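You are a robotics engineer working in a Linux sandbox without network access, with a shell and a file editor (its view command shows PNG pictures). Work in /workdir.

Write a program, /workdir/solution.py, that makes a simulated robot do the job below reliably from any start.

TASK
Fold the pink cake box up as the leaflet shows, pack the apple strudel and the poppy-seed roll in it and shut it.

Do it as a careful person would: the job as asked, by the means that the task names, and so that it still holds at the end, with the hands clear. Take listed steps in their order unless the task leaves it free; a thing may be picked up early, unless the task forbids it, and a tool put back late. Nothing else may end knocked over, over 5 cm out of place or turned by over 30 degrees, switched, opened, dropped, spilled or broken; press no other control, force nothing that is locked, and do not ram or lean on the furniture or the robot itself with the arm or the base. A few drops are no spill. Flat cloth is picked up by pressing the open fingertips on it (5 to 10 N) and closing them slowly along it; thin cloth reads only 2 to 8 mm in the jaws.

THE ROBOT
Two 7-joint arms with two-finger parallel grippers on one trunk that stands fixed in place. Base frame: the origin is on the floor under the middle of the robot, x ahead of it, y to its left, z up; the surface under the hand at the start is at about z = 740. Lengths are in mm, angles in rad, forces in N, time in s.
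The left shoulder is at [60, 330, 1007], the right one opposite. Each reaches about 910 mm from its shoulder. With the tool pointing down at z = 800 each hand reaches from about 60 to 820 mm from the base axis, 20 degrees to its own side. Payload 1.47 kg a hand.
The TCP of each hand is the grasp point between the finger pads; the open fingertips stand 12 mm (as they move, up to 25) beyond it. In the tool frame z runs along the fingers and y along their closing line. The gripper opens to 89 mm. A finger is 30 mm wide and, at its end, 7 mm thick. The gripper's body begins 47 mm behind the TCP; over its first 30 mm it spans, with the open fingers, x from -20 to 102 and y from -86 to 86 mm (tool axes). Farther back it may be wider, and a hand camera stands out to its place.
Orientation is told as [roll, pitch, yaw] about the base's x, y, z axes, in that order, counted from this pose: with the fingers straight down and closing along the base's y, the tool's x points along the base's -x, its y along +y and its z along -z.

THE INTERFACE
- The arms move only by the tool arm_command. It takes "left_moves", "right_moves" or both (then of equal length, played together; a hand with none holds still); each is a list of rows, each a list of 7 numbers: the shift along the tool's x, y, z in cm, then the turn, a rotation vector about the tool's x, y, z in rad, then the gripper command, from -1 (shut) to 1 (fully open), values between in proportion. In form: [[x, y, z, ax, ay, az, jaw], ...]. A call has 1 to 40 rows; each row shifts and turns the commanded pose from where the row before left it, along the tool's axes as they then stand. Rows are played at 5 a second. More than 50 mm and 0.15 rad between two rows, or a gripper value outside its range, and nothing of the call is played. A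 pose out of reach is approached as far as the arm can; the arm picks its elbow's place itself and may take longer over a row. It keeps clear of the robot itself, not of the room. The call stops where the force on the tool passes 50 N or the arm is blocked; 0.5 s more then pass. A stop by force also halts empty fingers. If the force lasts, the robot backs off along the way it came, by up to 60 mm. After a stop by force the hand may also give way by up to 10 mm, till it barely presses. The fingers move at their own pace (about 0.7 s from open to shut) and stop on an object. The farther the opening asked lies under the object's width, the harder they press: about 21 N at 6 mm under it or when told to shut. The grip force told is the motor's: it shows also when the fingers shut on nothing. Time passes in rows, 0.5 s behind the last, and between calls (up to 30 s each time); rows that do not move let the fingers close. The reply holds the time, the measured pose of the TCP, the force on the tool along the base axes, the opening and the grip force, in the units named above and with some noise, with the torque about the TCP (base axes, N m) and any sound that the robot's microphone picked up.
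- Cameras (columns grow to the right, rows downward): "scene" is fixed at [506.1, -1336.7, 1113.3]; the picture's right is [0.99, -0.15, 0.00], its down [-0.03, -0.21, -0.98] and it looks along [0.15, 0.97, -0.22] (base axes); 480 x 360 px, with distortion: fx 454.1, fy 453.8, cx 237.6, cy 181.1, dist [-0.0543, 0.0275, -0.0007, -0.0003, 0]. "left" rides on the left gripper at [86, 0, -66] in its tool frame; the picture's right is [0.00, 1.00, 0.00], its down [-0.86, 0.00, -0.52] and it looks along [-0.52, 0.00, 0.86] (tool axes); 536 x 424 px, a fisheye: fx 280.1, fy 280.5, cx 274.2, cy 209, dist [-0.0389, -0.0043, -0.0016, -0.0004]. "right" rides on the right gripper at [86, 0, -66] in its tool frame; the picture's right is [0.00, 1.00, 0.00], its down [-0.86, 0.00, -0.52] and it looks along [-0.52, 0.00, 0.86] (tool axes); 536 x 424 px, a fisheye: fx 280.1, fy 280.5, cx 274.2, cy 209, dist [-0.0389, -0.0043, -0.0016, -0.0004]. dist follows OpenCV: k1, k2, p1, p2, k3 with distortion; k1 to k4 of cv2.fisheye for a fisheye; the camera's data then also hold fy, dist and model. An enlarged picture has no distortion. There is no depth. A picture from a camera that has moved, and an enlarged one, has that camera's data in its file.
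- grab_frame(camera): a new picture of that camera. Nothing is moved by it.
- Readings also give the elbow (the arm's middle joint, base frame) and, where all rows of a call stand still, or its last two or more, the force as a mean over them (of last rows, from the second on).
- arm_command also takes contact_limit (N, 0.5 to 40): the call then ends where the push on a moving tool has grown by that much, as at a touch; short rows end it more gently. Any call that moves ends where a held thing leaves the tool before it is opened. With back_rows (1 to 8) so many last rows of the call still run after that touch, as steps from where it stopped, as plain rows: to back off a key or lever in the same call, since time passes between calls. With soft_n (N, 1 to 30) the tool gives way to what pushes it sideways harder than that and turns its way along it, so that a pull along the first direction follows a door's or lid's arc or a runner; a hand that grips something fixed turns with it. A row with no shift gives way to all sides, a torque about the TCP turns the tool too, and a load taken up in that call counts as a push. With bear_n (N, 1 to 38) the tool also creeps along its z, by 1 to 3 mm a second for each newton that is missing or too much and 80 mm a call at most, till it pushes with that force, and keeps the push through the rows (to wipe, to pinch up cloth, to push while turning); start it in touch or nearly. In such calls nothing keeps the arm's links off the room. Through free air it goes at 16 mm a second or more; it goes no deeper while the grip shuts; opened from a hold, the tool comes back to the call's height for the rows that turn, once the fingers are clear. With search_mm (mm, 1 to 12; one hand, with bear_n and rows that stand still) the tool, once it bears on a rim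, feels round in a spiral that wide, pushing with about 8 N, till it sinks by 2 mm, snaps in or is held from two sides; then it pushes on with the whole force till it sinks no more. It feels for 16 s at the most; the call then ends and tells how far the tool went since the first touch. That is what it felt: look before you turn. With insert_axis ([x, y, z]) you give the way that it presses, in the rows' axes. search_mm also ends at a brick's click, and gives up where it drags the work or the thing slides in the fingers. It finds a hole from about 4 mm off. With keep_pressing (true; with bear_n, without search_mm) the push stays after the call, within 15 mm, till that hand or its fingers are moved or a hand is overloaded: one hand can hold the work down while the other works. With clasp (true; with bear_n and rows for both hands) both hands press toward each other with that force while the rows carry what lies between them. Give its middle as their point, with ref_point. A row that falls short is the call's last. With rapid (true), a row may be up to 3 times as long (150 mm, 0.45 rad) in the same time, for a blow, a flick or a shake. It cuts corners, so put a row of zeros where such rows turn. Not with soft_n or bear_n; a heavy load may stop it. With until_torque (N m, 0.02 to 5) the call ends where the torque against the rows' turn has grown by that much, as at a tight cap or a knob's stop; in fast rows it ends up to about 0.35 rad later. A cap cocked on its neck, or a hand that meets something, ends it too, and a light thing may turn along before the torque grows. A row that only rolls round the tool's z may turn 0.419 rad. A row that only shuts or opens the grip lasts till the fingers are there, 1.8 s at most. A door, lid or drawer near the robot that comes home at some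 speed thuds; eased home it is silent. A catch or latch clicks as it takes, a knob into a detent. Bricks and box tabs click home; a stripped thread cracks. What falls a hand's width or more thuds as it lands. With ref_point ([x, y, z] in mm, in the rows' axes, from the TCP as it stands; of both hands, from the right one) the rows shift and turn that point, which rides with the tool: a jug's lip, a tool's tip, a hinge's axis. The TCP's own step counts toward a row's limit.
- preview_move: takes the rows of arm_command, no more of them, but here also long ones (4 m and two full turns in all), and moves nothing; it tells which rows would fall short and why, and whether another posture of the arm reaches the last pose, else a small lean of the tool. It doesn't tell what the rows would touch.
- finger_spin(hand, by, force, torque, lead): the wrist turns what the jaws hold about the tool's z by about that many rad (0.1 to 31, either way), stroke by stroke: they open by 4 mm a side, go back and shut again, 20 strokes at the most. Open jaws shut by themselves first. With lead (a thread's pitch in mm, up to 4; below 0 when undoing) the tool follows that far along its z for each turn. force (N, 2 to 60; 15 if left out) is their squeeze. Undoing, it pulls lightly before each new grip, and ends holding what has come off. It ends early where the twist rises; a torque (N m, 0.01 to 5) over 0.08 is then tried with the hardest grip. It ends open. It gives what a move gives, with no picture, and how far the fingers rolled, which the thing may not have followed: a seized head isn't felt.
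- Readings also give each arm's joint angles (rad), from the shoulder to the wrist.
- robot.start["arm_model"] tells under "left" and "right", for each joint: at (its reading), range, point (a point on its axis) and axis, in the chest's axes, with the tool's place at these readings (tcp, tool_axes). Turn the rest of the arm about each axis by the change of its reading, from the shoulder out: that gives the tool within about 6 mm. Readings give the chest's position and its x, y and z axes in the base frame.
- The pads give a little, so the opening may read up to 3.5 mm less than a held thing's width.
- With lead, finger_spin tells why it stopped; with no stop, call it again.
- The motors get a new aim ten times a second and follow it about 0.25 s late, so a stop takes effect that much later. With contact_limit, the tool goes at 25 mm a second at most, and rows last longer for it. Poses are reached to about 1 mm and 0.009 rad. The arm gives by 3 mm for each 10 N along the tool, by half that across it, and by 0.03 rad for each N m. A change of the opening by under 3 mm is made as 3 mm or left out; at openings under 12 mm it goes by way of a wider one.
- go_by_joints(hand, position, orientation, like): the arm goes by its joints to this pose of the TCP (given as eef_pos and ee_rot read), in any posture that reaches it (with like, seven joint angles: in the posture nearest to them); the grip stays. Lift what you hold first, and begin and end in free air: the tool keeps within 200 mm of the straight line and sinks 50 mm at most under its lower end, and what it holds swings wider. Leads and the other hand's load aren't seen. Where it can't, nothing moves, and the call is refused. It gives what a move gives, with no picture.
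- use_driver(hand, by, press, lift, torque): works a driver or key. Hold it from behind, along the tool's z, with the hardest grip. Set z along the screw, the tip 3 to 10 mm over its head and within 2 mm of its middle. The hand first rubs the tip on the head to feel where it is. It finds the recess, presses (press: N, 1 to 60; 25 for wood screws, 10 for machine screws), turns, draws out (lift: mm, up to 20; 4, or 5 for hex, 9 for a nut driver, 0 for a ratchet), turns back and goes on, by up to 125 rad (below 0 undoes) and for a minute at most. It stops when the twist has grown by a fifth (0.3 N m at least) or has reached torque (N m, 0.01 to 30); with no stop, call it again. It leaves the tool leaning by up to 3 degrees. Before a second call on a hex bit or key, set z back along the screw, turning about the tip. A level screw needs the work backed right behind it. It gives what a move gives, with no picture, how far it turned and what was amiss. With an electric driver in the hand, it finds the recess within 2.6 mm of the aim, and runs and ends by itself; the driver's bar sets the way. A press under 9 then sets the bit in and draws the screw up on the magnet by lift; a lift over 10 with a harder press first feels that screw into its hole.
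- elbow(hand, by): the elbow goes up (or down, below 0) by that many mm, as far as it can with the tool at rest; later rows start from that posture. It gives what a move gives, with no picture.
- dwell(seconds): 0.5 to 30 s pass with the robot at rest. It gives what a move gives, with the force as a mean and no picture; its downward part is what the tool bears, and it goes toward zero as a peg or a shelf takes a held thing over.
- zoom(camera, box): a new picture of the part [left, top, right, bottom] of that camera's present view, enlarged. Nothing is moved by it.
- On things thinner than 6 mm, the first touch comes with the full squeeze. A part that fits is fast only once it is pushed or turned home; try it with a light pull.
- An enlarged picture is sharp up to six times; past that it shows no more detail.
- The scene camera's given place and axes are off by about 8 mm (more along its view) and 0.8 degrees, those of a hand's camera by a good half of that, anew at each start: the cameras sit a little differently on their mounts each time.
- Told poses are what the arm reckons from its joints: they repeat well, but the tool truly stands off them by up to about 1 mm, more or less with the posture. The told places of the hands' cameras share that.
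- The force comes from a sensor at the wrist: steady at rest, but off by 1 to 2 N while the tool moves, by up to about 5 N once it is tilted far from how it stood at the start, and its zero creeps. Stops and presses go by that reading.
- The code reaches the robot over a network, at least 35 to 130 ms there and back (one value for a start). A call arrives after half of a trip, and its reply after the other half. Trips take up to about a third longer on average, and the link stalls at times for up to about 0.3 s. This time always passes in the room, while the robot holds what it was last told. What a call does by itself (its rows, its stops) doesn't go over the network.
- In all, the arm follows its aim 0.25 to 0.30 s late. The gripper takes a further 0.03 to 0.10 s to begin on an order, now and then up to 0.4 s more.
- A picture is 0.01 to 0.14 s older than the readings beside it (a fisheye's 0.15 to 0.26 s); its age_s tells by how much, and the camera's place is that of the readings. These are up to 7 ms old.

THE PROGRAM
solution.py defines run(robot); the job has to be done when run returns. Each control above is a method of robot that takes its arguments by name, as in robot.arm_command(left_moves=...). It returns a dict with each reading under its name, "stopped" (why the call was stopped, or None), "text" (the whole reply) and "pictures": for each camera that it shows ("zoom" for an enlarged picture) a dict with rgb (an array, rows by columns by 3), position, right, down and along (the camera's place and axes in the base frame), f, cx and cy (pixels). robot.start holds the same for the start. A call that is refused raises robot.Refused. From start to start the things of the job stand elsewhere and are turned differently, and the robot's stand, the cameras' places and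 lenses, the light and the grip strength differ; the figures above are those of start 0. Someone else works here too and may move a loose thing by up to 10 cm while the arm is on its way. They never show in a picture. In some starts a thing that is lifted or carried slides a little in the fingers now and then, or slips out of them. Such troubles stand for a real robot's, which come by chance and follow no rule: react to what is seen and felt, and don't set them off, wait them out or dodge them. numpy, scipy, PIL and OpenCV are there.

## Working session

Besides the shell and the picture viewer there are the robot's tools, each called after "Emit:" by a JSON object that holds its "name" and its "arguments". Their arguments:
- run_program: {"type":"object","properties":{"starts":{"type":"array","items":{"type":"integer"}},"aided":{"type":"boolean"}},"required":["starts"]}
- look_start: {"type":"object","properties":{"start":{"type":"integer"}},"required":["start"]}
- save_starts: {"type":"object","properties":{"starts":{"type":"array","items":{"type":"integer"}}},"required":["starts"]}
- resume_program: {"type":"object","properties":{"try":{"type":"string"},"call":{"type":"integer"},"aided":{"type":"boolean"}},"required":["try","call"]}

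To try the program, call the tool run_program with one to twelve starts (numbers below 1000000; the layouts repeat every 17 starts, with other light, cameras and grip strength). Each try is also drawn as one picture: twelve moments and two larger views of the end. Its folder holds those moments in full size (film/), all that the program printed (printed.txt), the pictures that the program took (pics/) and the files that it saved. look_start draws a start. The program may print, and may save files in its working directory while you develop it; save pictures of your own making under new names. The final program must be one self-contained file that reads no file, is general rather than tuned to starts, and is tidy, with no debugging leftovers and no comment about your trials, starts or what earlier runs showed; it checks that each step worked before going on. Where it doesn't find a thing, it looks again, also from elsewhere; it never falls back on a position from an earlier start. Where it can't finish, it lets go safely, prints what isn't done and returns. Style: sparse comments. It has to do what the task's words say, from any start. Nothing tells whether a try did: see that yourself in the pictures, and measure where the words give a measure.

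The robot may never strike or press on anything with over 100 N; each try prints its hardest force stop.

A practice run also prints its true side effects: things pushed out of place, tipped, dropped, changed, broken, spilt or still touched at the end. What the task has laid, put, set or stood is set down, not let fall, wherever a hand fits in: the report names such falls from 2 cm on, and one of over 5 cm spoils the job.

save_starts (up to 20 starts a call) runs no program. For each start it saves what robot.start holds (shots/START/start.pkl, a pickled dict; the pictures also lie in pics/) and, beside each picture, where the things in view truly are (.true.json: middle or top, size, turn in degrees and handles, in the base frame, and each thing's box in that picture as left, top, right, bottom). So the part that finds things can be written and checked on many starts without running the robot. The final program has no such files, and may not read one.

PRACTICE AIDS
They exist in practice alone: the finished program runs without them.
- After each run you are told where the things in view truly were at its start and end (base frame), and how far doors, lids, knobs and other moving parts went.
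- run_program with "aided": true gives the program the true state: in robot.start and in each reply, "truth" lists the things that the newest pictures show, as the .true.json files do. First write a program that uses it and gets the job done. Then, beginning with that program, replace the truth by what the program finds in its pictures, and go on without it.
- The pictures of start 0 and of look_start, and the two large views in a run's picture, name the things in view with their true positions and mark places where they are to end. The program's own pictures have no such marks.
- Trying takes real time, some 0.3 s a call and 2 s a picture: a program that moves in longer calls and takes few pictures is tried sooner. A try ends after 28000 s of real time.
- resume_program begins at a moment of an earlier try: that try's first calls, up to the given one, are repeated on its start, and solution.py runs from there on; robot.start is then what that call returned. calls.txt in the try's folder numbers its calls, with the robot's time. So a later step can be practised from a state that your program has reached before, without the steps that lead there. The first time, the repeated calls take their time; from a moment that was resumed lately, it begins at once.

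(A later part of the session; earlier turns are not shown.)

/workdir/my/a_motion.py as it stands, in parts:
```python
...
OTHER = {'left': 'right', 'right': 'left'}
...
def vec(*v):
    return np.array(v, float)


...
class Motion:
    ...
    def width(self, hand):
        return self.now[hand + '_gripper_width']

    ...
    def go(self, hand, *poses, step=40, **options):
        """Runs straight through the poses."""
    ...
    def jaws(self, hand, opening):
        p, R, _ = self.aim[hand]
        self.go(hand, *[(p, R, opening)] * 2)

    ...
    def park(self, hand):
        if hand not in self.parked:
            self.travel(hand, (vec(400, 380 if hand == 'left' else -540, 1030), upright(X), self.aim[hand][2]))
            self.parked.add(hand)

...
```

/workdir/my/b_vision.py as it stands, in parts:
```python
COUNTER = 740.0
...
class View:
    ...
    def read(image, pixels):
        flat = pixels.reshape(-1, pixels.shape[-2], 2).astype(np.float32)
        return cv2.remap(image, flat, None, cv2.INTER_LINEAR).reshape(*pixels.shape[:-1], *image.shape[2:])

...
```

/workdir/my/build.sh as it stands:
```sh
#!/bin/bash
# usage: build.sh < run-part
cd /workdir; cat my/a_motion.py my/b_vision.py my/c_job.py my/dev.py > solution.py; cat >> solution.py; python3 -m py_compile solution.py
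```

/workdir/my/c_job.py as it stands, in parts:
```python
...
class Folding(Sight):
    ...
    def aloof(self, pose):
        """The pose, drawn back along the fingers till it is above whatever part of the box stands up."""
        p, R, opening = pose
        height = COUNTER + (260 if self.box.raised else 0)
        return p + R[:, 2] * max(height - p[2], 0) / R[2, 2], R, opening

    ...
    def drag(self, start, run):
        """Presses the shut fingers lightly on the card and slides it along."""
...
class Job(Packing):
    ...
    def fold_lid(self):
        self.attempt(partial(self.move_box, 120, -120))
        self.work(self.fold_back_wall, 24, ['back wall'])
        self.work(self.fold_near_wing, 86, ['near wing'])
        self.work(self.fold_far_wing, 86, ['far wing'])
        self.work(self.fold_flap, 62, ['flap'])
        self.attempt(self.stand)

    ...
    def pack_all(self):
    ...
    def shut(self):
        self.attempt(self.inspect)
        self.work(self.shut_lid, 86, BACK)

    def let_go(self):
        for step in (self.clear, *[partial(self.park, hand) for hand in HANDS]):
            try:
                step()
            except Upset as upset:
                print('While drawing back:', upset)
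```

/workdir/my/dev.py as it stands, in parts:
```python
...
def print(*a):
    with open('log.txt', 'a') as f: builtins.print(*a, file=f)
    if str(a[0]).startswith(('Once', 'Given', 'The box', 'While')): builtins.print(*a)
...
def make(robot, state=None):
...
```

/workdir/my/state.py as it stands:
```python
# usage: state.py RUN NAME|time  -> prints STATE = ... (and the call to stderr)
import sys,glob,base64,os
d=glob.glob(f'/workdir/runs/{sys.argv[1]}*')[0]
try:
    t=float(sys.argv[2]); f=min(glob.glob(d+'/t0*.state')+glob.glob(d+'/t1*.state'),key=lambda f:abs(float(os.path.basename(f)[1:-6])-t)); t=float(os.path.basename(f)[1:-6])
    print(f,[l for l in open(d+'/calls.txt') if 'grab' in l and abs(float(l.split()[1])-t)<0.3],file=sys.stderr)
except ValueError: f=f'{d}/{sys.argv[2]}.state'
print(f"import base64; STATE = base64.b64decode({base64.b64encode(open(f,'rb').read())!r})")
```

```bash
cd /workdir; sed -n 1,420p my/c_job.py
```

```text
FRONT = ('front wall', 'wall top', 'inner wall')
BACK = ('lid', 'back wall')
SIDES = {'near': -1, 'far': 1}
EAR_FOLDED = 68
CARRIED = 64
GRIP = 46
FORK = 36


class Sight(Motion):
    """Keeps track of the box and the pastries with the hands' cameras."""

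    def __init__(self, robot):
        super().__init__(robot)
        self.mount, self.wood = {h: np.zeros(6) for h in HANDS}, {}
        self.box = Box(600, -200, 0)
        self.pastries = [Pastry(name, 640, 130, 0, BOARD) for name in ('apple strudel', 'poppy-seed roll')]

    def look(self, hand):
        self.wait(0.5)
        view = View(self.call('grab_frame', camera=hand)['pictures'][hand], self.mount[hand])
        if hand not in self.wood:
            self.wood[hand] = view.wood()
        view.sort_colours(self.wood[hand])
        return view

    def watch(self, hand, target, side=X, distance=330, slant=0):
        """Looks down at the target, slanting toward the side on which the camera is."""
        self.park(OTHER[hand])
        R, shoulder = leaning(upright(side), side, slant - 15), self.arm[hand].shoulder
        offset = R @ (distance * vec(sin(15), 0, -cos(15)) - vec(86, 0, -66))
        for lean in range(0, 50, 3):
            tilt = leaning(np.eye(3), shoulder - target, lean)
            if np.linalg.norm(target + tilt @ (offset - 247 * R[:, 2]) - shoulder) < 670:
                break
        self.travel(hand, (target + tilt @ offset, tilt @ R, 89))
        return self.look(hand)

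    def survey(self):
        """Finds the counter's edge, the blank and the pastries."""
        views = []
        for dx, dy in ((0, 0), (-60, -130), (60, 130)):
            views += [self.watch('left', vec(670 + dx, 130 + dy, COUNTER), distance=460),
                      self.watch('right', vec(560 + dx, -250 + dy, COUNTER), distance=430)]
            self.box = Box(600, -200, 0)
            for pastry in self.pastries:
                pastry.origin = vec(640, 100, BOARD)
            self.edge = counter_edge(views)
            if (search(self.box, views[-1:], (230, 380), steps(179, 8), self.edge) > 0.45
                    and all(search(pastry, views[-2:-1], (260, 330), steps(89, 12), self.edge) > 0.45 for pastry in self.pastries)):
                for pastry in self.pastries:
                    fit(pastry, views[-2:-1])
                return
        raise Upset('the blank and the pastries were not all found')

    def calibrate(self, hand):
        """Learns from three views of the flat blank how the camera sits on its mount."""
        views = [self.watch(hand, self.box.at(0, y, 0), *view) for y, *view in ((-80, X, 330, 0), (-60, -Y, 240, 25), (0, Y, 240, 25))]
        self.mount[hand][:] = 0
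        search(self.box, views, (140, 140), steps(40, 8), self.edge)
        if fit(self.box, views, mounts=[self.mount[hand]])[0] < 0.8:
            raise Upset(f"the {hand} camera's views of the blank do not agree")

    def inspect(self, *folds):
        """Finds the box and measures how far the given folds stand."""
        box = self.box
        distance = 400 if box.raised else 330
        for wide, shift in ((False, 0), (True, 0), (True, -130), (True, 130)):
            if shift or not wide:
                view = self.watch('right', box.at(0, -80, 0) + shift * Y, distance=distance + abs(shift) / 2)
            fits = []
            for on_back in (False, True) if box.raised and not box.angles['lid'] else (False,):
                guess = copy.deepcopy(box)
                guess.on_back = on_back
                if wide:
                    search(guess, [view], (210, 210), steps(56, 8), self.edge)
                fit(guess, [view])
                for panels in folds:
                    scan_ear(guess, view, panels[0]) if panels[0].endswith(' ear') else scan(guess, view, panels)
                fits.append((*fit(guess, [view], {name: 3 for name, angle in guess.angles.items() if angle}), guess))
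            share, doubt, guess = max(fits, key=lambda f: f[0])
            if share > 0.7 and doubt < 2:
                vars(box).update(vars(guess), on_back=guess.on_back and guess.angles['back wall'] > 0)
                return self.inspect_lid() if box.angles['lid'] > 72 else None
        raise Upset('the box was not found')

    def inspect_lid(self):
        """A lid that stands a little ajar shows only in a flat view."""
        box = self.box
        view = self.watch('right', box.at(0, 0, 30), box.way(0, -1), 330, 58)
        box.angles.update({'back wall': 90.0, 'flap': 90.0})
        scan(box, view, ['lid'])
        if fit(box, [view], {'lid': 3}, near=3)[0] < 0.6:
            raise Upset('the lid was not made out')

    def find(self, pastry):
        """Finds the pastry from close above, after a search from higher up if it is not there."""
        for target in (None, pastry.origin, self.box.origin, vec(620, 130, COUNTER), vec(560, 250, COUNTER)):
            if target is not None:
                pastry.origin = vec(*target[:2], BOARD)
                if search(pastry, [self.watch('left', target, distance=430)], (200, 260), steps(89, 12), self.edge) < 0.45:
                    continue
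            view, before = self.watch('left', pastry.origin, distance=300), (pastry.origin, pastry.yaw)
            if search(pastry, [view], (115, 115), steps(89, 12), self.edge) > 0.45:
                fits = []
                for support in (COUNTER + CARD,) if self.box.holds(pastry) else (BOARD, COUNTER):
                    pastry.origin = vec(*pastry.origin[:2], support)
                    fit(pastry, [view])
                    centre(pastry, view)
                    fits.append((fit(pastry, [view], near=3)[0] - 0.1 * (support == COUNTER), pastry.origin, pastry.yaw))
                share, pastry.origin, pastry.yaw = max(fits, key=lambda f: f[0])
                if share > 0.4:
                    return
            pastry.origin, pastry.yaw = before
        raise Upset(f'the {pastry.name} was not found')

    @staticmethod
    def confirm(thing, view, near=1.5):
        """Checks that the thing has stayed in its place."""
        before = thing.origin, thing.yaw
        share, _ = fit(thing, [view], {'back wall': 3} if getattr(thing, 'on_back', False) else None, near=near)
        if share < 0.4 or np.linalg.norm(thing.origin - before[0]) > 6 * near:
            thing.origin, thing.yaw = before
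            raise Upset(f'the {thing.name} has moved')


class Crease:
    """A crease that lies on the counter, with the panel that is to be folded about it."""

    def __init__(self, point, inward, length):
        self.point, self.inward, self.length = point + CARD / 2 * Z, inward, length

    def outward(self, angle):
        return sin(angle) * Z - cos(angle) * self.inward

    def onward(self, angle):
        return cos(angle) * Z + sin(angle) * self.inward

    def face(self, angle, radius):
        """A point of the panel's outer face when it is folded up by the angle."""
        return self.point + radius * self.outward(angle) - CARD / 2 * self.onward(angle)


class Folding(Sight):
    """Folds with the shut fingers of one hand while the other holds the card down."""

    holding, locked = None, False

    def tip_at(self, hand, R, corner, point, force=0 * Z):
        return self.against(hand, (point - corner, R, 0), force)

    def aloof(self, pose):
        """The pose, drawn back along the fingers till it is above whatever part of the box stands up."""
        p, R, opening = pose
        height = COUNTER + (260 if self.box.raised else 0)
        return p + R[:, 2] * max(height - p[2], 0) / R[2, 2], R, opening

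    def lower(self, hand, pose):
        """Comes down to just over the pose, feeling for anything in the way."""
        self.travel(hand, self.aloof(raised(pose, 120)))
        self.go(hand, raised(pose, 120), raised(pose, 62))
        self.go(hand, raised(pose, 5), contact_limit=8)

    def hold(self, hand, spot, newtons, brace=0 * Z):
        """Presses the card on the counter, leaning away from the other hand. Pressing a raised lid rocks the box onto its back."""
        box = self.box
        point, force = box.at(*spot, CARD), newtons * Z + brace
        if hand == 'left':
            way, lean = self.lean_needed(hand, point, 650)
            R = leaning(upright(-way), way, max(lean, 25))
        else:
            R = leaning(upright(box.way(0, -1)), box.way(0, -1), 20)
        pose = point - tip_corner(R, -Z), R, 0
        if box.raised:
            hinge, way_in = box.at(0, -96.5, 0), []
            for angle in np.linspace(box.angles['back wall'] + 10, 2, 6):
                rock = turn(box.way(-1, 0), angle)
                tool = R if hand == 'left' else rock @ R
                way_in.append((hinge + rock @ (point - hinge) - tool @ R.T @ tip_corner(R, -Z), tool, 0))
            self.travel(hand, self.aloof(way_in[0]))
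            self.go(hand, way_in[0])
            self.go(hand, *way_in, contact_limit=8)
            box.on_back = True
        else:
            way_in = [raised(pose, 120), raised(pose, 10)]
            self.lower(hand, pose)
        self.go(hand, pose, *[self.against(hand, pose, force * k) for k in (0.3, 0.6, 1, 1)])
        self.holding = hand, [pose, *way_in[::-1]], force
        self.bear()

    def bear(self):
        hand, _, force = self.holding
        for _ in range(3):
            missing = force - self.force(hand)
            if np.linalg.norm(missing) < 3:
                break
            self.go(hand, *[self.against(hand, self.aim[hand], missing * k) for k in (0.5, 1, 1)])
        dbg(self, 'hold', hand)
        if self.force(hand)[2] < 0.7 * force[2]:
            raise Upset('the card is not held')

    def carry_on(self, hand):
        """A stop takes the push off the holding hand, too."""
        if self.holding:
            self.bear()

    def clear(self):
        """Draws both hands back, the holding one last."""
        holder, way_out, _ = self.holding or (OTHER[self.last], None, None)
        self.holding = None
        for hand in (OTHER[holder], holder):
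            if hand == holder and way_out:
                self.go(hand, *way_out)
            if 3 < self.width(hand) < 30:
                self.jaws(hand, 40)
            p, R, opening = self.aim[hand]
            if p[2] < COUNTER + 100:
                p = p - 40 * R[:, 2]
            above = self.aloof((vec(*p[:2], max(p[2], COUNTER + 150)), R, opening))
            if above[0][2] > self.aim[hand][0][2] + 20:
                self.go(hand, (p, R, opening), above)

    def drag(self, start, run):
        """Presses the shut fingers lightly on the card and slides it along."""
        way, lean = max((self.lean_needed('right', p) for p in (start, start + run)), key=lambda v: v[1])
        R = leaning(upright(-Y), way, max(lean, 5))
        at = partial(self.tip_at, 'right', R, tip_corner(R, -Z))
        self.lower('right', at(start))
        path = [at(start + run * s, 7 * Z - 3 * unit(run)) for s in np.linspace(0, 1, 2 + int(np.linalg.norm(run) / 20))]
        self.go('right', at(start), at(start, 7 * Z), *path, path[-1])
        dbg(self, 'dragged', 'right')
        self.go('right', at(start + run), at(start + run + 130 * Z))

    def place(self, goal, slack=15):
        """Walks the box to the goal, one end at a time, the leading end first."""
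        box = self.box
        front = 40 if box.angles['near side'] else 120
        for _ in range(10):
            spots = []
            for y in (front, -270):
                x = next((x for x in range(0, 80, 10) if box.at(x * (not box.angles['near side']), y, 0)[0] > self.edge + 25), 0)
                spots.append((box.at(x, y, CARD), goal.at(x, y, 0) - box.at(x, y, 0), box.way(0, np.sign(y))))
            if max(np.linalg.norm(run) for _, run, _ in spots) < slack:
                return
            start, run, _ = max(spots, key=lambda s: np.linalg.norm(s[1]) + 0.5 * s[1] @ s[2])
            self.drag(start, run)
            box.origin = box.origin + 0.7 * run
            self.inspect()
            slack = 15
        raise Upset('the box could not be slid to its place')

    def pry_up(self, hand, crease, R, push, moment, gap=7, least=0.25):
        """Lifts a flat panel by the friction of the fingers on its edge. Returns how far the box slid."""
        corner, length = tip_corner(R, crease.inward - 2 * Z), crease.length
        at = partial(self.tip_at, hand, R, corner)

        def pry(a, share=1.0, bearing=0.0):
            force = share * (push * crease.outward(a) - min(a / 12, 1) * moment / length * crease.onward(a))
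            return at(crease.face(a, length - share * push / 5) + moved, force + bearing * Z)

        start, moved = crease.face(0, length + gap), 0 * Z
        self.go(hand, at(start + 110 * Z), at(start + 20 * Z), at(start + 5 * Z), at(crease.face(0, length + 7), 1.5 * Z),
                pry(0, 0.1, 3), pry(0, 0.5, 4), *[pry(0, 1, 4)] * 2)
        for _ in range(4):
            missing = push + self.force(hand) @ crease.inward
            dbg(self, 'catch', hand, round(missing, 1))
            if abs(missing) < 0.13 * push:
                break
            moved = moved + 0.7 * missing * crease.inward
            if np.linalg.norm(moved) > 12:
                raise Upset("the fingers did not catch the panel's edge")
            self.go(hand, *[pry(0, 1, 4)] * 2)
        self.go(hand, *[pry(a) for a in (0, 4, 8, 12, 17, 23, 30, 38, 46, 54, 62)])
        p, tool = self.pose(hand)
        reached = p + tool @ R.T @ corner - crease.point
        slid = np.clip(reached @ crease.inward + np.sqrt(max((length - push / 8) ** 2 - reached[2] ** 2, 0)), -4, 8)
        dbg(self, 'pried', hand, round(slid, 1))
        if self.force(hand) @ crease.outward(60) < least * push:
            raise Upset("the fingers lost the panel's edge")
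        self.go(hand, pry(52, 0.7), pry(40, 0.4), pry(28, 0), at(crease.face(25, length + gap + 3) + slid * crease.inward))
        return slid * crease.inward

    def fold_over(self, hand, panel, crease, R, angle, slide=0 * Z, last_push=5):
        """Takes a panel from behind and folds it far over, so that it springs back to about upright."""
        at, length = partial(self.tip_at, hand, R, tip_corner(R, crease.inward - 2 * Z)), crease.length
        behind = crease.face(25, length + 10) + slide
        if self.box.angles[panel] < 18:
            moved, path = slide + self.pry_up(hand, crease, R, 15, 255), []
        else:
            moved, path = slide + 2 * crease.inward, [at(behind + 90 * Z)]
        path += [at(behind + moved - slide - 15 * Z)] * 2
        for a in (22, 28, 35, 43, *np.linspace(52, angle, 10)):
            point = crease.face(a, length) + np.interp(a, (22, 52), (10, 7)) * R[:, 2] if a < 95 else crease.face(a, length - 7)
            way = crease.inward if a < 95 else crease.onward(a)
            path.append(at(point + moved, -np.interp(a, (22, 35, 138, 150), (3, 5, 5, last_push)) * way))
        self.go(hand, *path)
        self.wait(5)
        dbg(self, 'over', hand)
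        free = crease.face(75, length + 15) + moved
        self.go(hand, *[at(crease.face(a, length - 7) + moved) for a in (angle - 25, 105)], at(free), at(free + 70 * Z))

    def ready(self, hand, pose, spot, newtons, brace=0 * Z):
        """Brings the folding hand to the pose and has the other hold the card at the spot."""
        self.park(OTHER[hand])
        self.travel(hand, self.aloof(pose))
        self.hold(OTHER[hand], spot, newtons, brace)
        if self.box.raised:
            self.go(hand, pose)
        self.confirm(self.box, self.look(hand))

    def fold_side(self, name, more):
        box, side = self.box, SIDES[name]
        inward, back = box.way(-side, 0), box.way(0, -1)
        R = leaning(leaning(upright(back), back, 15), inward, 5 if side < 0 else 12)
        self.ready('right', (box.at(150 * side, -40, 140), R, 0), (-30 * side, 45), 25, 7 * inward)
        self.fold_over('right', name + ' side', Crease(box.at(91.5 * side, 15, 0), inward, 48), R, 156 + more, 65 * back, 18)
        box.angles.update({f'{name} {end} ear': SPLAYED for end in ('front', 'back')})

    def ear_path(self, hand, side, end, angle):
        """A sweep of the shut fingers round the ear's upright crease."""
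        box = self.box
        way, lean = self.lean_needed(hand, box.at(135 * side, 130 * end, 0))
        R = leaning(upright(box.way(1, 0) if hand == 'left' else box.way(0, -1)), way, lean)
        tip, path = tip_length(0) * R[:, 2], []
        for a in np.linspace(-65, angle, 15):
            along, normal = box.way(-side * sin(a), end * cos(a)), box.way(-side * cos(a), -end * sin(a))
            half = 1.5 + (14 * (abs(sin(a)) + abs(cos(a))) if a < 90 else (tip_corner(R, normal) - tip) @ normal)
            path.append((box.at(96 * side, 93.3 * end, 22) + 36 * along - half * normal - tip, R, 0))
        return path

    def fold_ears(self, name, more):
        hand, end, spot = ('left', 1, (0, -60)) if name == 'front' else ('right', -1, (-30, 45))
        sides = [sign for side, sign in SIDES.items() if self.box.angles[f'{side} {name} ear'] < EAR_FOLDED]
        self.ready(hand, raised(self.ear_path(hand, sides[0], end, 160)[0], 100), spot, 25)
        for side in sides:
            path = self.ear_path(hand, side, end, 160 + more)
            self.go(hand, raised(path[0], 80))
            self.go(hand, *path, path[-1], step=30)
            dbg(self, 'ear', hand)
            self.go(hand, *path[-2:7:-2], raised(path[8], 80), step=30)

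    def front_tool(self):
        back = self.box.way(-1, 0)
        return leaning(upright(-back), back, self.lean_along('left', self.box.at(0, 55, 0), back, 19))

    def straddle(self, inner, height, outer=None, force=0 * Z, roll=0, wall=90):
        """The left hand's inner fingertip and outer pad at these places across the front wall, which stands at `wall`."""
        box, opening = self.box, 0 if outer is None else outer - inner
        R, tilt = leaning(self.front_tool(), box.way(0, 1), roll), leaning(np.eye(3), box.way(0, 1), 90 - wall)
        offset = box.R @ vec(0, inner + opening / 2 - 96.5, height) - R @ vec(-15, 0, tip_length(opening))
        return self.against('left', (box.at(0, 96.5, 0) + tilt @ offset, tilt @ R, opening), force)

    def raise_front(self):
        """Lifts the inner wall by its edge, pushes the front wall up by it and opens the fingers over both."""
        box, level, go, straddle = self.box, self.front_tool(), partial(self.go, 'left'), self.straddle
        inward = box.way(0, -1)
        R = leaning(level, inward, 5)
        self.ready('left', (box.at(0, 205, 140), R, 0), (0, -60), 25)
        moved = self.pry_up('left', Crease(box.at(0, 144.5, 0), inward, 52), R, 12, 175) if box.angles['inner wall'] < 10 else 0 * Z
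        wall = Crease(box.at(0, 96.5, 0) + moved, inward, 48)
        box.origin = box.origin + moved / 2

        def raising(a, bend, force):
            """The fingers behind the inner wall's end while the front wall stands at a."""
            top = wall.point + 48 * wall.outward(a) + 7 * wall.outward(a + 0.84 * bend) - 1.5 * wall.onward(a + bend)
            tool = leaning(level, inward, np.interp(a, (30, 80), (-20, 0)))
            point = top + 45 * wall.outward(a + bend) - 10 * wall.outward(max(a + bend, 70))
            return self.tip_at('left', tool, tip_corner(tool, inward - 2 * Z), point, -force * wall.onward(a + bend))

        first = raising(0, 25, 0)
        go((first[0] - 6 * inward, *first[1:]), first, raising(0, 42, 1), *[raising(a, 57, 2.3) for a in range(8, 90, 10)])
        dbg(self, 'front up', 'left')
        go(straddle(68, 69, force=2 * Z - 2 * inward), straddle(64, 62, force=4 * Z))
        go(*[straddle(64, 62, y, 4 * Z) for y in (75, 86, 97, 108, 108)])
        dbg(self, 'open', 'left')
        go(*[straddle(*p, 3 * Z) for p in ((60, 52, 108), (59, 42, 106), (60, 33, 103))], step=5)

    def take_front_again(self):
        """Straddles a front wall that has sprung back half way, and sets it upright."""
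        box, wall = self.box, np.clip(self.box.angles['front wall'], 54, 90)
        self.ready('left', (box.at(0, 205, 140), self.front_tool(), 0), (0, -60), 25)
        self.go('left', *[self.straddle(62, height, 110, wall=wall) for height in (120, 120, 70)])
        self.go('left', self.straddle(62, 42, 110, roll=(wall - 54) / 2, wall=wall), self.straddle(57, 44, 101, roll=28),
                self.straddle(58, 42, 100, roll=10), self.straddle(59, 33, 101, 3 * Z), step=5)
        dbg(self, 'again', 'left')

    def fold_front(self, more):
        """Raises the front wall, rolls the inner wall over the ears and presses its tabs into the slots."""
        go, straddle, inward = partial(self.go, 'left'), self.straddle, self.box.way(0, -1)
        if sum(self.box.angles[name] for name in FRONT) < 120:
            self.raise_front()
        else:
            self.take_front_again()
        go(*[straddle(*p, 3 * Z) for p in ((63, 24, 101), (65, 16, 100), (67, 8, 100))], step=5)
        for rise in (7, 9, 11):
            # Rising as they close, the fingers ease the tabs over the floor.
            go(*[straddle(y, 5 + rise * s, 100 + s, (2 + 5 * s) * (inward - 0.4 * Z))
                 for y, s in ((71, 0), (75, 0.2), (78, 0.4), (80, 0.6), (83, 0.8), (86, 0.9), (89, 1), (89, 1))])
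            dbg(self, 'down', 'left')
            go(*[straddle(93, 12, 93)] * 4)
            dbg(self, 'shut', 'left')
            if self.width('left') > 11:
                go(*[straddle(93, 14, 93, roll=roll) for roll in (3, 6, 6, 3, 0, 0)])
                dbg(self, 'rolled', 'left')
            if self.width('left') < 12:
                go(*[straddle(93, 8, 93, f * Z) for f in (0, 12, 22, 30, 30)])
                dbg(self, 'pinched', 'left')
                self.locked = self.width('left') < 11
                go(*[straddle(93, 8, 93, f * Z) for f in (15, 0, 0)])
            if self.locked and self.clicks >= 2:
                break
            go(*[straddle(64, 8, 104)] * 3)
        if not self.locked:
            go(straddle(64, 80, 104))
            raise Upset('the tabs are not in their slots')
        go(*[straddle(84, 8, 104)] * 3, straddle(84, 65, 104), *[straddle(92, 65)] * 3)
        go(straddle(92, 53), *[straddle(92, 50, force=f * Z) for f in (10, 20, 28, 28, 28)])
        dbg(self, 'seated', 'left')
```

```bash
cd /workdir; sed -n 420,775p my/c_job.py; cat my/d_run.py
```

```text
        dbg(self, 'seated', 'left')
        go(straddle(92, 53), straddle(92, 130))

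    def fold_back_wall(self, more):
        """Swings the tray up about the back wall's crease, by the friction of the fingers on its front."""
        box = self.box
        ahead = box.way(0, 1)
        R = leaning(upright(box.way(1, 0)), ahead, 28)

        def swing(tilt, push, gap=0):
            axes, middle = box.tray(tilt)
            centre = middle + axes @ vec(0, 98 + gap, 36)
            corner = tip_length(0) * R[:, 2] - 7 * abs(R[:, 1] @ axes[:, 1]) * axes[:, 1]
            force = push * unit(centre - box.at(0, -96.5, 0)) - min(push / 10, tilt / 30) * axes[:, 2]
            return self.tip_at('left', R, corner, centre, force)

        rest = box.angles['back wall']
        self.ready('left', raised(swing(rest, 0, 9), 100), (0, -215), 25, -5 * ahead)
        box.on_back = True
        self.go('left', swing(rest, 0, 9), swing(rest, 0, 3), *[swing(rest, 12)] * 3)
        dbg(self, 'catch', 'left')
        self.go('left', *[swing(tilt, 12) for tilt in np.linspace(rest, 90, 16)])
        self.wait(5 + more)
        dbg(self, 'swung', 'left')
        self.go('left', *[swing(*p) for p in ((82, 12), (74, 10), (66, 8), (58, 6), (50, 3), (46, 0, 3), (46, 0, 25))])
        dbg(self, 'back', 'left')

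    def set_upright(self):
        """Takes the near side wall and rocks the box from its back onto its floor."""
        box = self.box

        def grip(tilt, opening, off=0):
            axes, middle = box.tray(tilt)
            R = axes @ leaning(upright(-Y), Y, 36)
            return middle + axes @ vec(-91.5, 10, 24) - (tip_length(0) + off) * R[:, 2], R, opening

        tilts = np.linspace(box.angles['back wall'], 0.5, 8)
        self.park('right')
        self.travel('left', self.aloof(grip(tilts[0], 45)))
        self.confirm(box, self.look('left'))
        self.go('left', grip(tilts[0], 45, 60))
        self.go('left', grip(tilts[0], 45), contact_limit=5)
        self.jaws('left', 0)
        dbg(self, 'pinched', 'left')
        self.go('left', *[grip(tilt, 0) for tilt in tilts])
        dbg(self, 'rocked', 'left')
        self.jaws('left', 45)
        self.go('left', grip(tilts[-1], 45, 70))

    def fold_near_wing(self, more):
        box = self.box
        inward, ahead = box.way(1, 0), box.way(0, 1)
        R = leaning(leaning(upright(-ahead), ahead, self.lean_along('left', box.at(-40, -212, 0), ahead, 20)), inward, 5)
        self.ready('left', (box.at(-140, -190, 140), R, 0), (40, -232), 25, 7 * inward)
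        self.fold_over('left', 'near wing', Crease(box.at(-87, -205, 0), inward, 39), R, 158 + more)

    def fold_far_wing(self, more):
        box = self.box
        inward, back = box.way(-1, 0), box.way(0, -1)
        R = leaning(leaning(upright(back), back, 15), inward, 12)
        self.ready('right', (box.at(140, -270, 140), R, 0), (-30, -185), 25, 7 * inward)
        self.fold_over('right', 'far wing', Crease(box.at(87, -210, 0), inward, 39), R, 158 + more, 50 * back)

    def fold_flap(self, more):
        box = self.box
        inward = box.way(0, 1)
        R = leaning(leaning(upright(box.way(1, 0)), box.way(-1, 0), 17), inward, 5)
        self.ready('right', (box.at(-25, -380, 140), R, 0), (-30, -185), 25, 7 * inward)
        self.fold_over('right', 'flap', Crease(box.at(-25, -327.5, 0), inward, 39.5), R, 130 + more)

    def behind_lid(self, hinge, angle, radius, lean):
        """The right fingers' leading corner on a circle round the hinge (y, z), with the tool leaning back."""
        back = self.box.way(0, -1)
        R = leaning(upright(back), back, lean)
        return self.box.at(0, hinge[0] - radius * cos(angle), hinge[1] + radius * sin(angle)) - R @ vec(-15, 0, tip_length(0)), R, 0

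    def lower_lid(self):
        """Pushes the back wall up and the lid over until the wings are in, while the left fingers keep the box from sliding."""
        box = self.box
        ahead = box.way(0, 1)
        R = leaning(upright(box.way(1, 0)), ahead, 30)
        wall, top = (partial(self.behind_lid, hinge) for hinge in ((-96.5, 1.5), (-96.5, 51)))
        self.travel('right', wall(55, 370, 20))
        stop = box.at(0, 99, 38) - tip_corner(R, -ahead), R, 0
        self.lower('left', stop)
        self.confirm(self.box, self.look('left'))
        self.go('left', stop)
        self.go('right', wall(27, 320, 35), wall(18, 260, 40))
        self.go('right', wall(20, 195, 42), *[wall(a, 195, 45) for a in range(30, 81, 10)], wall(78, 80, 35), step=15)
        dbg(self, 'lid up', 'right')
        self.go('right', *[wall(a, 80, np.interp(a, (78, 116), (35, 10))) for a in (82, 90, 96, 102, 108, 112, 116)], step=8)
        dbg(self, 'wall up', 'right')
        self.go('right', top(152, 43, 10), top(158, 46, 10), step=4)
        dbg(self, 'lid down', 'right')

    def fork(self, ajar, bend):
        """The left fingers astride the flap's crease: one tip on the lid, the other on the flap."""
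        lid, flap = self.box.way(0, cos(ajar)) + sin(ajar) * Z, self.box.way(0, cos(bend - ajar)) - sin(bend - ajar) * Z
        hinge = self.box.way(1, 0)
        on_flap = 24 * flap + CARD / 2 * np.cross(hinge, flap)
        on_lid = CARD / 2 * np.cross(hinge, lid)
        along = (on_flap - on_lid) @ lid
        on_lid += (along - np.sqrt(FORK ** 2 - (on_flap - on_lid) @ (on_flap - on_lid) + along ** 2)) * lid
        across = unit(on_lid - on_flap)
        R = np.array([hinge, across, np.cross(hinge, across)]).T
        return self.box.at(0, -96.5, 49.5) + 183 * lid + (on_lid + on_flap) / 2 - tip_length(FORK) * R[:, 2], R, FORK

    def tuck_flap(self):
        """The left hand takes the lid over and tucks the flap in, while the right one backs the box."""
        ahead, bend = self.box.way(0, 1), min(50, self.box.angles['flap'] - 20)
        self.shift('left', 45 * ahead + 70 * Z)
        self.go('left', raised(self.fork(30, bend), 50))
        self.go('left', *[self.fork(ajar, bend) for ajar in (30, 26, 22, 18)], step=10)
        dbg(self, 'forked', 'left')
        wall = partial(self.behind_lid, (-96.5, 1.5))
        self.go('right', wall(95, 90, 15), wall(75, 70, 25), wall(70, 42, 25), wall(86, 40, 25), step=10)
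        dbg(self, 'backed', 'right')
        self.go('left', *[self.fork(18, b) for b in np.linspace(bend, 110, 8)])
        dbg(self, 'bent', 'left')
        self.go('left', *[self.fork(ajar, 110) for ajar in (16, 14, 12, 10.5, 9.5)])
        dbg(self, 'tucked', 'left')
        self.go('left', *[self.fork(*pose) for pose in ((9.5, 95), (9, 80), (8.5, 65), (7.5, 50), (6, 35), (4, 20))])
        dbg(self, 'free', 'left')

    def shut_lid(self, more):
        if self.box.angles['lid'] < 78:
            self.lower_lid()
            self.tuck_flap()
        else:
            self.park('right')
            self.travel('left', self.fork(40, 15))
            self.go('left', self.fork(15, 15))
        self.go('left', self.fork(0, 15), *[self.against('left', self.fork(-2, 15), (3 + more / 2) * Z)] * 2, step=6)
        self.wait(20)
        dbg(self, 'pressed', 'left')
        self.go('left', self.fork(4, 15), step=4)
        dbg(self, 'released', 'left')
        self.shift('right', 15 * self.box.way(0, -1))
        dbg(self, 'unbacked', 'right')


class Packing(Folding):
    """Carries the pastries low with the left hand, in a grip too light to dent them."""

    def gripping(self):
        forces = []
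        for _ in range(4):
            self.wait(0.5)
            forces.append(self.now['left_finger_force'])
        print('   grip', self.width('left'), np.round(np.mean(forces), 1), self.force('left'))
        return np.mean(forces) > 0.7 and abs(self.width('left') - GRIP) < 6

    def carry_on(self, hand):
        """A soft thing in a light grip is at times told as lost while it is still there."""
        super().carry_on(hand)
        if hand == 'left' and self.aim[hand][2] == GRIP and not self.gripping():
            raise Upset('the pastry is not in the fingers')

    def tool_for(self, place, yaw, pitch):
        """Tool axes for a grip across a pastry, pitched along it and rolled as far as the reach needs, and that roll."""
        along, across = turn(Z, yaw).T[:2]
        wrist = (place - self.arm['left'].shoulder) * vec(1, 1, 0) - 271 * sin(pitch) * along
        inward = -across * np.sign(across @ wrist + 1e-9)
        roll = next((a for a in range(25) if np.linalg.norm(wrist + 271 * sin(a) * inward) < 700), 25)
        return leaning(leaning(upright(along), -along, pitch), inward, roll), roll

    def touch_down(self, pose, leeway, **options):
        """Lowers the hand to the pose, or until it is borne a little above it."""
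        for allowed in (3, 3, leeway):
            try:
                return self.go('left', pose, **options)
            except Upset:
                short = self.aim['left'][0][2] - pose[0][2]
                self.shift('left', 1.5 * Z)
                if short < allowed:
                    return
        raise Upset('something is in the way of the fingers')

    def pack(self, pastry, y):
        box, slot = self.box, self.box.at(0, y, 0)
        if pastry.way(1, 0) @ (pastry.origin - self.arm['left'].shoulder) < 0:
            pastry.yaw += 180
        pastry.yaw = (pastry.yaw + 180) % 360 - 180
        leans = [(self.lean_needed('left', p, 695), along) for p, along in ((pastry.origin, pastry.way(1, 0)), (slot, box.way(1, 0)))]
        pitch = max(-lean * way @ along for (way, lean), along in leans)
        askew = self.tool_for(pastry.origin, pastry.yaw, pitch)[1]
        reach = 12 - 15 * sin(pitch) - 33 * sin(askew) - tip_length(GRIP)

        def hand(place, yaw, height=None, opening=GRIP):
            """The pose in which the pastry lies at the place, or is carried over it at the height."""
            R, roll = self.tool_for(place, yaw, pitch)
            if height is not None:
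                place = vec(*place[:2], COUNTER + height + 26 * sin(roll))
            return place + 15 * Z + reach * R[:, 2], R, opening

        def between(start, end):
            return [hand(start[0] + s * (end[0] - start[0]), start[1] + s * (end[1] - start[1]), CARRIED) for s in np.linspace(0, 1, 7)]

        def set_down(place, yaw):
            self.go('left', raised(hand(place, yaw), 22), step=8, contact_limit=2.5)
            self.touch_down(hand(place, yaw), 20, step=2, contact_limit=2)
            dbg(self, 'down', 'left')
            pastry.origin, pastry.yaw = place, yaw

        self.travel('left', hand(pastry.origin, pastry.yaw, 150, 68))
        self.go('left', hand(pastry.origin, pastry.yaw, 100, 68))
        view = self.look('left')
        centre(pastry, view)
        self.confirm(pastry, view, 2.5)
        home = pastry.origin, pastry.yaw
        self.go('left', hand(*home, 70, 68))
        self.touch_down(hand(*home, opening=68), 15, contact_limit=3)
        try:
            self.go('left', (*self.aim['left'][:2], GRIP))
            if not self.gripping():
                raise Upset(f'the {pastry.name} is not in the fingers')
            if askew > 9:
                # Fingers that lean sideways cannot lift it, but they can draw it nearer.
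                across = pastry.way(0, 1)
                nearer = across * np.sign(across @ (self.arm['left'].shoulder - pastry.origin)) * min(271 * (sin(askew) - sin(3)), 80)
                self.shift('left', nearer, step=6)
                pastry.origin = pastry.origin + nearer
                dbg(self, 'drawn', 'left')
                return
            self.go('left', raised(self.aim['left'], 12), hand(*home, CARRIED), step=12)
            self.go('left', *between(home, (slot, box.yaw)), step=25)
            pastry.origin, pastry.yaw = box.at(0, y, CARRIED), box.yaw
            view = self.look('left')
            shifts, pink = lengthwise(view, pastry, view.pink, 1)
            ahead = shifts[np.argmax(pink > 0.65)] - 3
            dbg(self, 'in hand', None, ahead)
            if abs(ahead) > 24:
                raise Upset(f'the {pastry.name} is not seen between the fingers and over the box')
            ahead -= np.clip(ahead, -2, 2)
            pastry.origin = pastry.at(ahead, 0, 0)
            view.known = view.known * (1 - cv2.dilate(view.draw(pastry), np.ones((15, 15))))
            self.confirm(box, view)
            self.go('left', hand(box.at(-ahead, y, 0), box.yaw, CARRIED))
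            set_down(box.at(-ahead, y, CARD), box.yaw)
        except Upset:
            p, R, _ = self.aim['left']
            if self.gripping():
                self.go('left', *between((p, np.degrees(np.arctan2(R[1, 0], R[0, 0]))), home), step=25)
                set_down(*home)
            raise
        finally:
            self.go('left', (*self.aim['left'][:2], 60))
            self.wait(0.5)
            self.shift('left', 45 * Z, step=15)
            self.shift('left', 70 * Z)

    def packed(self, pastry, y):
        x, at, _ = self.box.local(pastry.origin)
        return abs(x) < 10 and abs(at - y) < 10 and abs(sin(pastry.yaw - self.box.yaw)) < 0.12


class Job(Packing):
    def attempt(self, action):
        for attempt in range(4):
            try:
                if attempt:
                    self.clear()
                return action()
            except Upset as upset:
                print('Once more:', upset)
        raise Failed('a step kept going wrong')

    def work(self, action, least, *folds):
        """Repeats the action until the folds are seen to stand at the least angle, harder where they fell a little short."""
        more = 0
        for attempt in range(6):
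            try:
                if attempt:
                    self.clear()
                    self.inspect(*folds)
                    short = least - min(self.box.angles[panels[0]] for panels in folds)
                    if short <= 0:
                        return
                    more += 5 * (short < 15)
                if attempt < 5:
                    if not self.box.raised:
                        self.place(self.goal, 12 if attempt else 25)
                    action(more)
            except Upset as upset:
                print('Once more:', upset)
        raise Failed(f'the {folds[0][0]} does not stay folded')

    def move_box(self, reach, nearest):
        """Slides the box to where both hands reach it and `reach` mm ahead of it are clear of the pastries' board."""
        board = min(p.at(x, y, 0)[1] for p in self.pastries for x in (-95, 95) for y in (-33, 33))
        # A panel that ends flush with the counter gives the fingers no purchase: it must overhang or lie well inside.
        self.goal = Frame(self.edge + (105 if self.edge > 385 else 178), min(nearest, board - reach), 0)
        self.place(self.goal)

    def lay_out(self):
        self.survey()
        self.calibrate('right')
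        self.move_box(228, -200)
        self.calibrate('left')
        self.inspect()

    def fold_tray(self):
        for name in SIDES:
            self.work(partial(self.fold_side, name), 80, [name + ' side'])
        for end in ('back', 'front'):
            self.work(partial(self.fold_ears, end), EAR_FOLDED, *[[f'{name} {end} ear'] for name in SIDES])
        for _ in range(3):
            if not self.locked:
                self.work(self.fold_front, 80, FRONT)
        if not self.locked:
            raise Failed("the front wall's tabs do not go into their slots")
        self.box.angles.update(dict.fromkeys((*FRONT, 'near side', 'far side', 'near front ear', 'far front ear'), 90.0))

    def fold_lid(self):
        self.attempt(partial(self.move_box, 120, -120))
        self.work(self.fold_back_wall, 24, ['back wall'])
        self.work(self.fold_near_wing, 86, ['near wing'])
        self.work(self.fold_far_wing, 86, ['far wing'])
        self.work(self.fold_flap, 62, ['flap'])
        self.attempt(self.stand)

    def stand(self):
        for _ in range(3):
            if not self.box.on_back:
                return
            try:
                self.set_upright()
            finally:
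                self.clear()
                self.inspect()
        raise Upset('the box stays on its back')

    def pack_all(self):
        def pack(pastry, y):
            for _ in range(4):
                self.inspect()
                self.find(pastry)
                if self.packed(pastry, y):
                    return
                self.pack(pastry, y)
            raise Upset(f'the {pastry.name} does not lie in its place')

        self.pastries.sort(key=lambda p: np.linalg.norm(p.origin - self.arm['left'].shoulder))
        for pastry, y in zip(self.pastries, (-42, 32)):
            self.attempt(partial(pack, pastry, y))

    def shut(self):
        self.attempt(self.inspect)
        self.work(self.shut_lid, 86, BACK)

    def let_go(self):
        for step in (self.clear, *[partial(self.park, hand) for hand in HANDS]):
            try:
                step()
            except Upset as upset:
                print('While drawing back:', upset)


def run(robot):
    job = Job(robot)
    to_do = [('finding the blank and sliding it into reach', partial(job.attempt, job.lay_out)),
             ('folding the sides, the ears and the front wall', job.fold_tray),
             ('folding the wings, the flap and the back wall', job.fold_lid),
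             ('packing the pastries', job.pack_all),
             ('shutting the lid', job.shut)]
    try:
        while to_do:
            to_do[0][1]()
            to_do.pop(0)
        print('The box is folded, packed and shut.')
    except Failed as failure:
        print(f'Given up, as {failure}. Not done:', '; '.join(name for name, _ in to_do))
    job.let_go()
```

View /workdir/my/leaf.png

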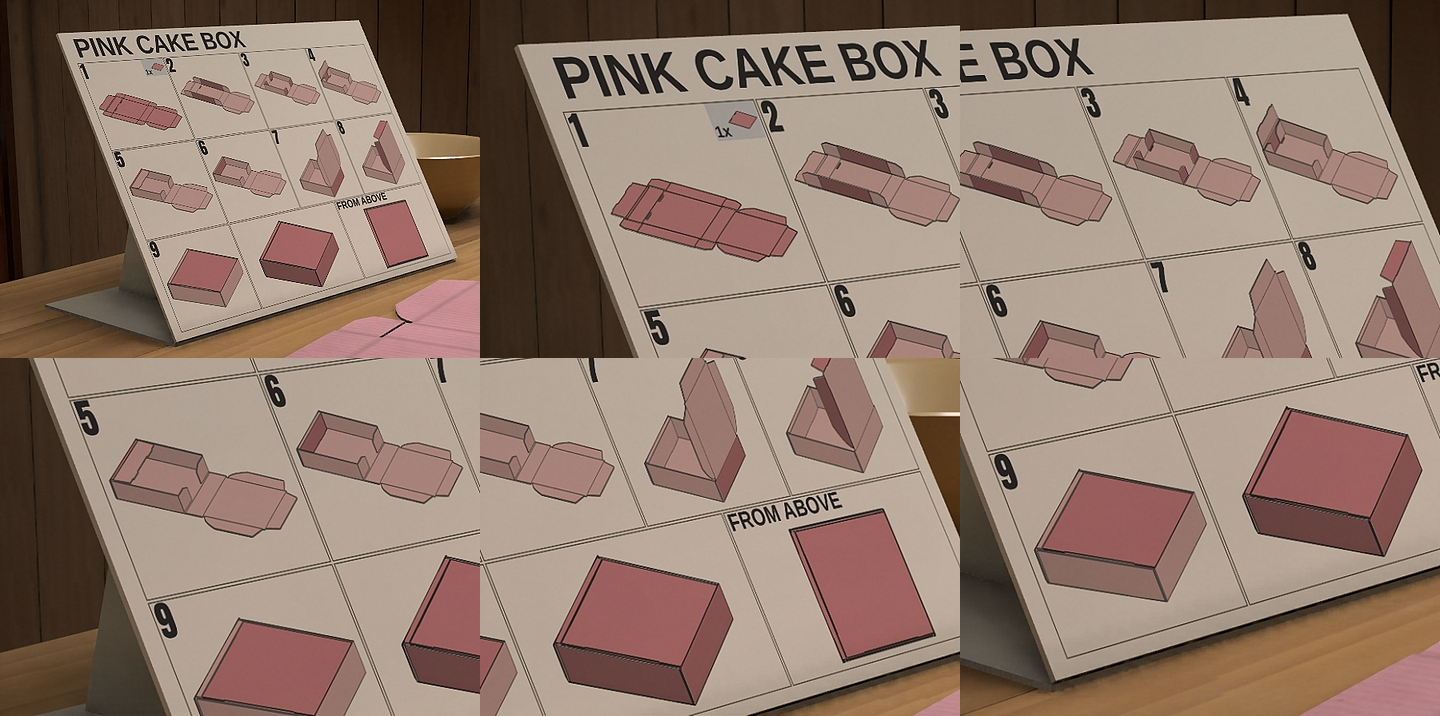

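```bash
cd /workdir; ls runs | tail -8; cat runs/085*/log.txt | cut -c1-330; tail -30 runs/085*/calls.txt | cut -c1-200; ls runs/085*/ runs/085*/film
```

```text
078_start23
078_start31
078_start42
078_start49
082_start9
083_start9
084_start9
085_start9
390 hold p=[  -0.4 -209.6   30.1] e=[ 6.6 -7.1 15. ] F=[-2.3 -5.5 23.3] w=0.0 Rbear=84 Rside=90 Lbear=87 walltop=94 Lside=90 innerwall=85 fwall=89 |558 -122 3
    v1 pink  share=0.73 doubt=0.7 err=[-2.4 -1.2 -0.4]
393 catch p=[ -0.5 114.6  58.4] e=[3.8 7.5 0.6] F=[ 0.1 10.   3.2] w=0.0 fwall=91 |558 -122 3
402 swung p=[  -0.6 -119.3  217.3] e=[1.8 0.2 5.1] F=[0.4 0.4 5.1] w=0.0 Rbear=90 bwall=90 Lbear=90 |563 -219 3 z=838.0 tilt=91
404 back p=[  0.1  42.9 207.1] e=[ 0.1  0.  -0.2] F=[-0.6 -0.2 -0.1] w=0.0 Rbear=85 bwall=34 Lbear=87 fwall=89 |559 -138 3 z=795.0 tilt=34
    v2 pink  share=0.60 doubt=1.9 err=[ 0.  -0.3 -0.4] inner wall=90/86 back wall=0/34 near front ear=90/0 far front ear=89/0
    v2 pink  share=0.98 doubt=1.3 err=[-0.6 -0.7 -0.3] inner wall=90/86 near front ear=90/0 far front ear=90/0
437 hold p=[  39.6 -227.    30.3] e=[12.2 -2.4 20.1] F=[ 7.7 -0.6 23.3] w=0.0  |559 -137 3 z=794.0 tilt=33
    v3 pink  share=1.00 doubt=1.2 err=[-1.1 -0.9 -0.6] inner wall=90/86 near front ear=90/0 far front ear=90/0
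443 catch p=[-128.8 -200.2   26.1] e=[-16.6  -4.4  -1.2] F=[-17.2   0.6   3.3] w=0.0 -2.2  |559 -137 3 z=794.0 tilt=33
444 catch p=[-128.9 -200.2   26.1] e=[-14.7  -4.2  -1.6] F=[-15.   -1.7   1.2] w=0.0 0.0  |559 -137 3 z=794.0 tilt=33
447 pried p=[-108.3 -199.9   60.5] e=[-8.6 -4.4  6.3] F=[-11.3  -0.9   7.7] w=0.0 5.0 Rlidwing=61 |559 -137 3 z=794.0 tilt=33
458 over p=[ -56.8 -201.2   42.8] e=[-0.5 -1.8  3.1] F=[-2.6 -2.3  2.8] w=0.0 Rlidwing=157 |559 -137 3 z=794.0 tilt=33
  ! right hand out of reach, approached as far as the arm can: row 2 (row 2: the arm would meet the other arm; short by 30.0 mm and 0.0 rad) [[-0.76, 1.13, 1.48, 1.73, -1.4, 1.73, 2.44]]
Once more: the right hand fell short of a pose
  ! right hand out of reach, approached as far as the arm can: row 2 (row 2: the arm would meet the other arm; short by 37.0 mm and 0.0 rad) [[-0.76, 1.13, 1.48, 1.73, -1.4, 1.73, 2.44]]
Once more: the right hand fell short of a pose
  ! right hand out of reach, approached as far as the arm can: row 2 (row 2: the arm would meet the other arm; short by 37.0 mm and 0.0 rad) [[-0.76, 1.13, 1.48, 1.73, -1.4, 1.73, 2.44]]
Once more: the right hand fell short of a pose
  ! right hand out of reach, approached as far as the arm can: row 2 (row 2: the arm would meet the other arm; short by 37.0 mm and 0.0 rad) [[-0.76, 1.13, 1.48, 1.73, -1.4, 1.73, 2.44]]
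Once more: the right hand fell short of a pose
  ! right hand out of reach, approached as far as the arm can: row 2 (row 2: the arm would meet the other arm; short by 37.0 mm and 0.0 rad) [[-0.76, 1.13, 1.48, 1.73, -1.4, 1.73, 2.44]]
Once more: the right hand fell short of a pose
218 411.4 s go_by_joints
219 413.9 s go_by_joints
220 415.5 s arm_command
221 416.6 s dwell
222 416.7 s grab_frame
223 419.5 s go_by_joints
224 422.1 s go_by_joints
225 425.8 s go_by_joints
226 427.6 s arm_command
227 429.1 s arm_command
228 433.9 s arm_command
229 435.6 s arm_command
230 436.8 s arm_command
231 438.9 s arm_command
232 440.0 s dwell
233 440.1 s grab_frame
234 442.9 s arm_command
235 443.9 s arm_command
236 446.8 s arm_command
237 448.2 s arm_command
238 452.0 s arm_command
239 457.6 s dwell
240 459.3 s arm_command
241 460.9 s arm_command
242 466.3 s arm_command
243 467.5 s arm_command
244 468.5 s arm_command
245 469.5 s arm_command
246 470.5 s arm_command
247 471.5 s arm_command
runs/085_start9/:
calls.txt
film
film.png
log.txt
pics
printed.txt
solution.py
t00416.6.state
v001.pkl
v002.pkl
v003.pkl

runs/085_start9/film:
00_374s.png
01_374s.png
02_397s.png
03_397s.png
04_419s.png
05_419s.png
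06_443s.png
07_443s.png
08_466s.png
09_466s.png
10_472s.png
11_472s.png
```

View /workdir/runs/085_start9/film.png

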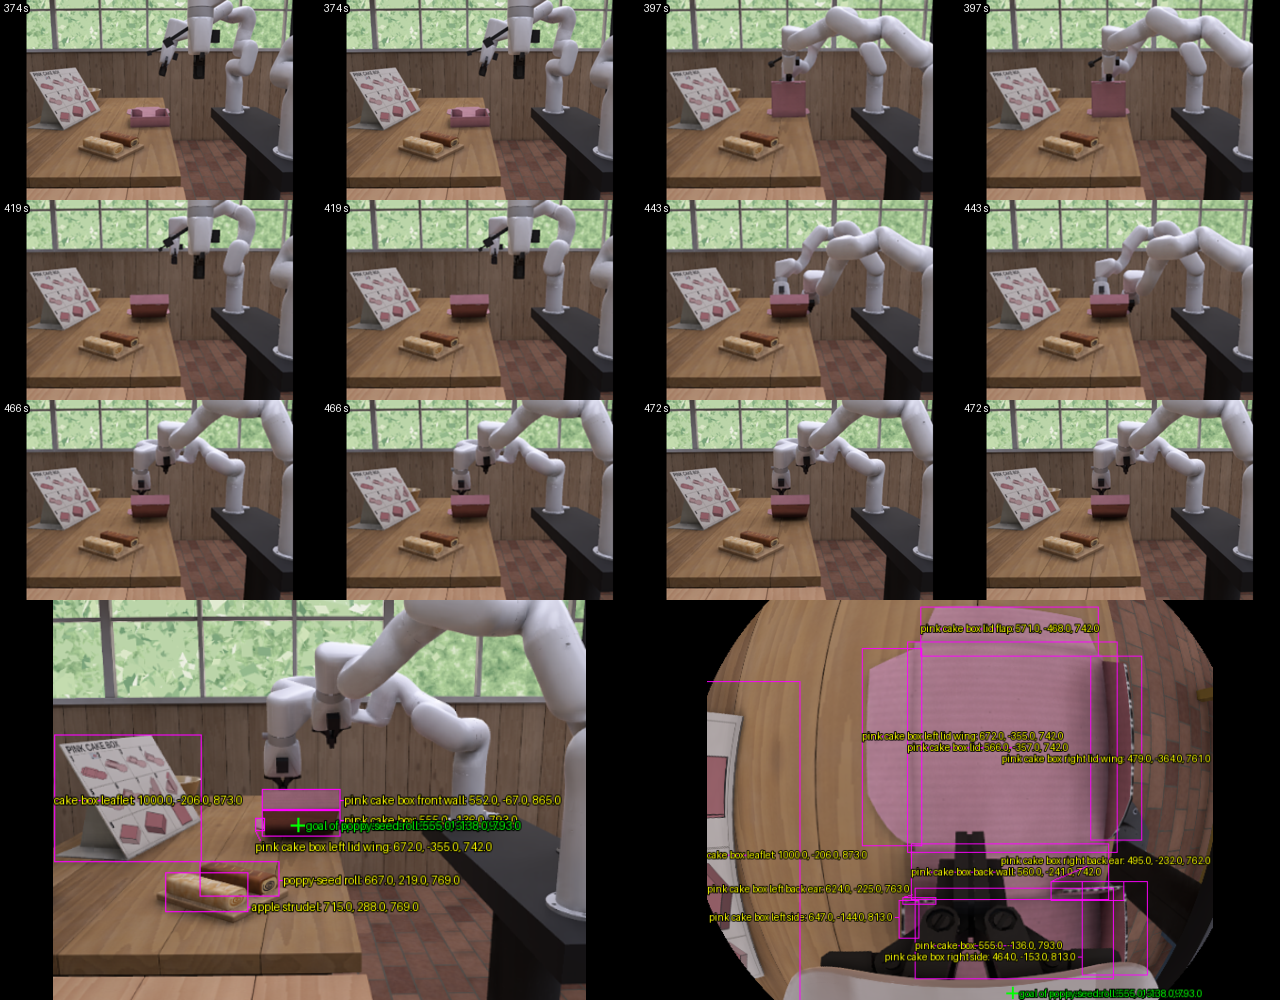

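```bash
cd /workdir; python3 - <<'EOF'
import re
s=open('my/c_job.py').read()
old=s[s.index('    def clear(self):'):s.index('    def drag(self, start, run):')]
new='''    def draw_back(self, hand):
        if 3 < self.width(hand) < 30:
            self.jaws(hand, 40)
        p, R, opening = self.aim[hand]
        if p[2] < COUNTER + 100:
            p = p - 40 * R[:, 2]
        above = self.aloof((vec(*p[:2], max(p[2], COUNTER + 150)), R, opening))
        if above[0][2] > self.aim[hand][0][2] + 20:
            self.go(hand, (p, R, opening), above)

    def clear(self):
        """Draws both hands back, the holding one last."""
        holder, way_out, _ = self.holding or (OTHER[self.last], None, None)
        self.holding = None
        try:
            self.draw_back(OTHER[holder])
            if way_out and self.box.raised:
                self.park(OTHER[holder])
        finally:
            if way_out:
                self.go(holder, *way_out)
            self.draw_back(holder)

'''
s=s.replace(old,new)
open('my/c_job.py','w').write(s)
EOF
(python3 my/state.py 077_start9 374.2; cat <<'EOF'
def run(robot):
    job=make(robot,STATE); job.locked=True
    try:
        job.fold_lid(); job.pack_all(); job.shut()
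    except Failed as f: print('Given up', f)
    job.let_go()
EOF
) | my/build.sh
```

```text
/workdir/runs/077_start9/t00374.2.state ['201 374.3 s grab_frame\n']
```

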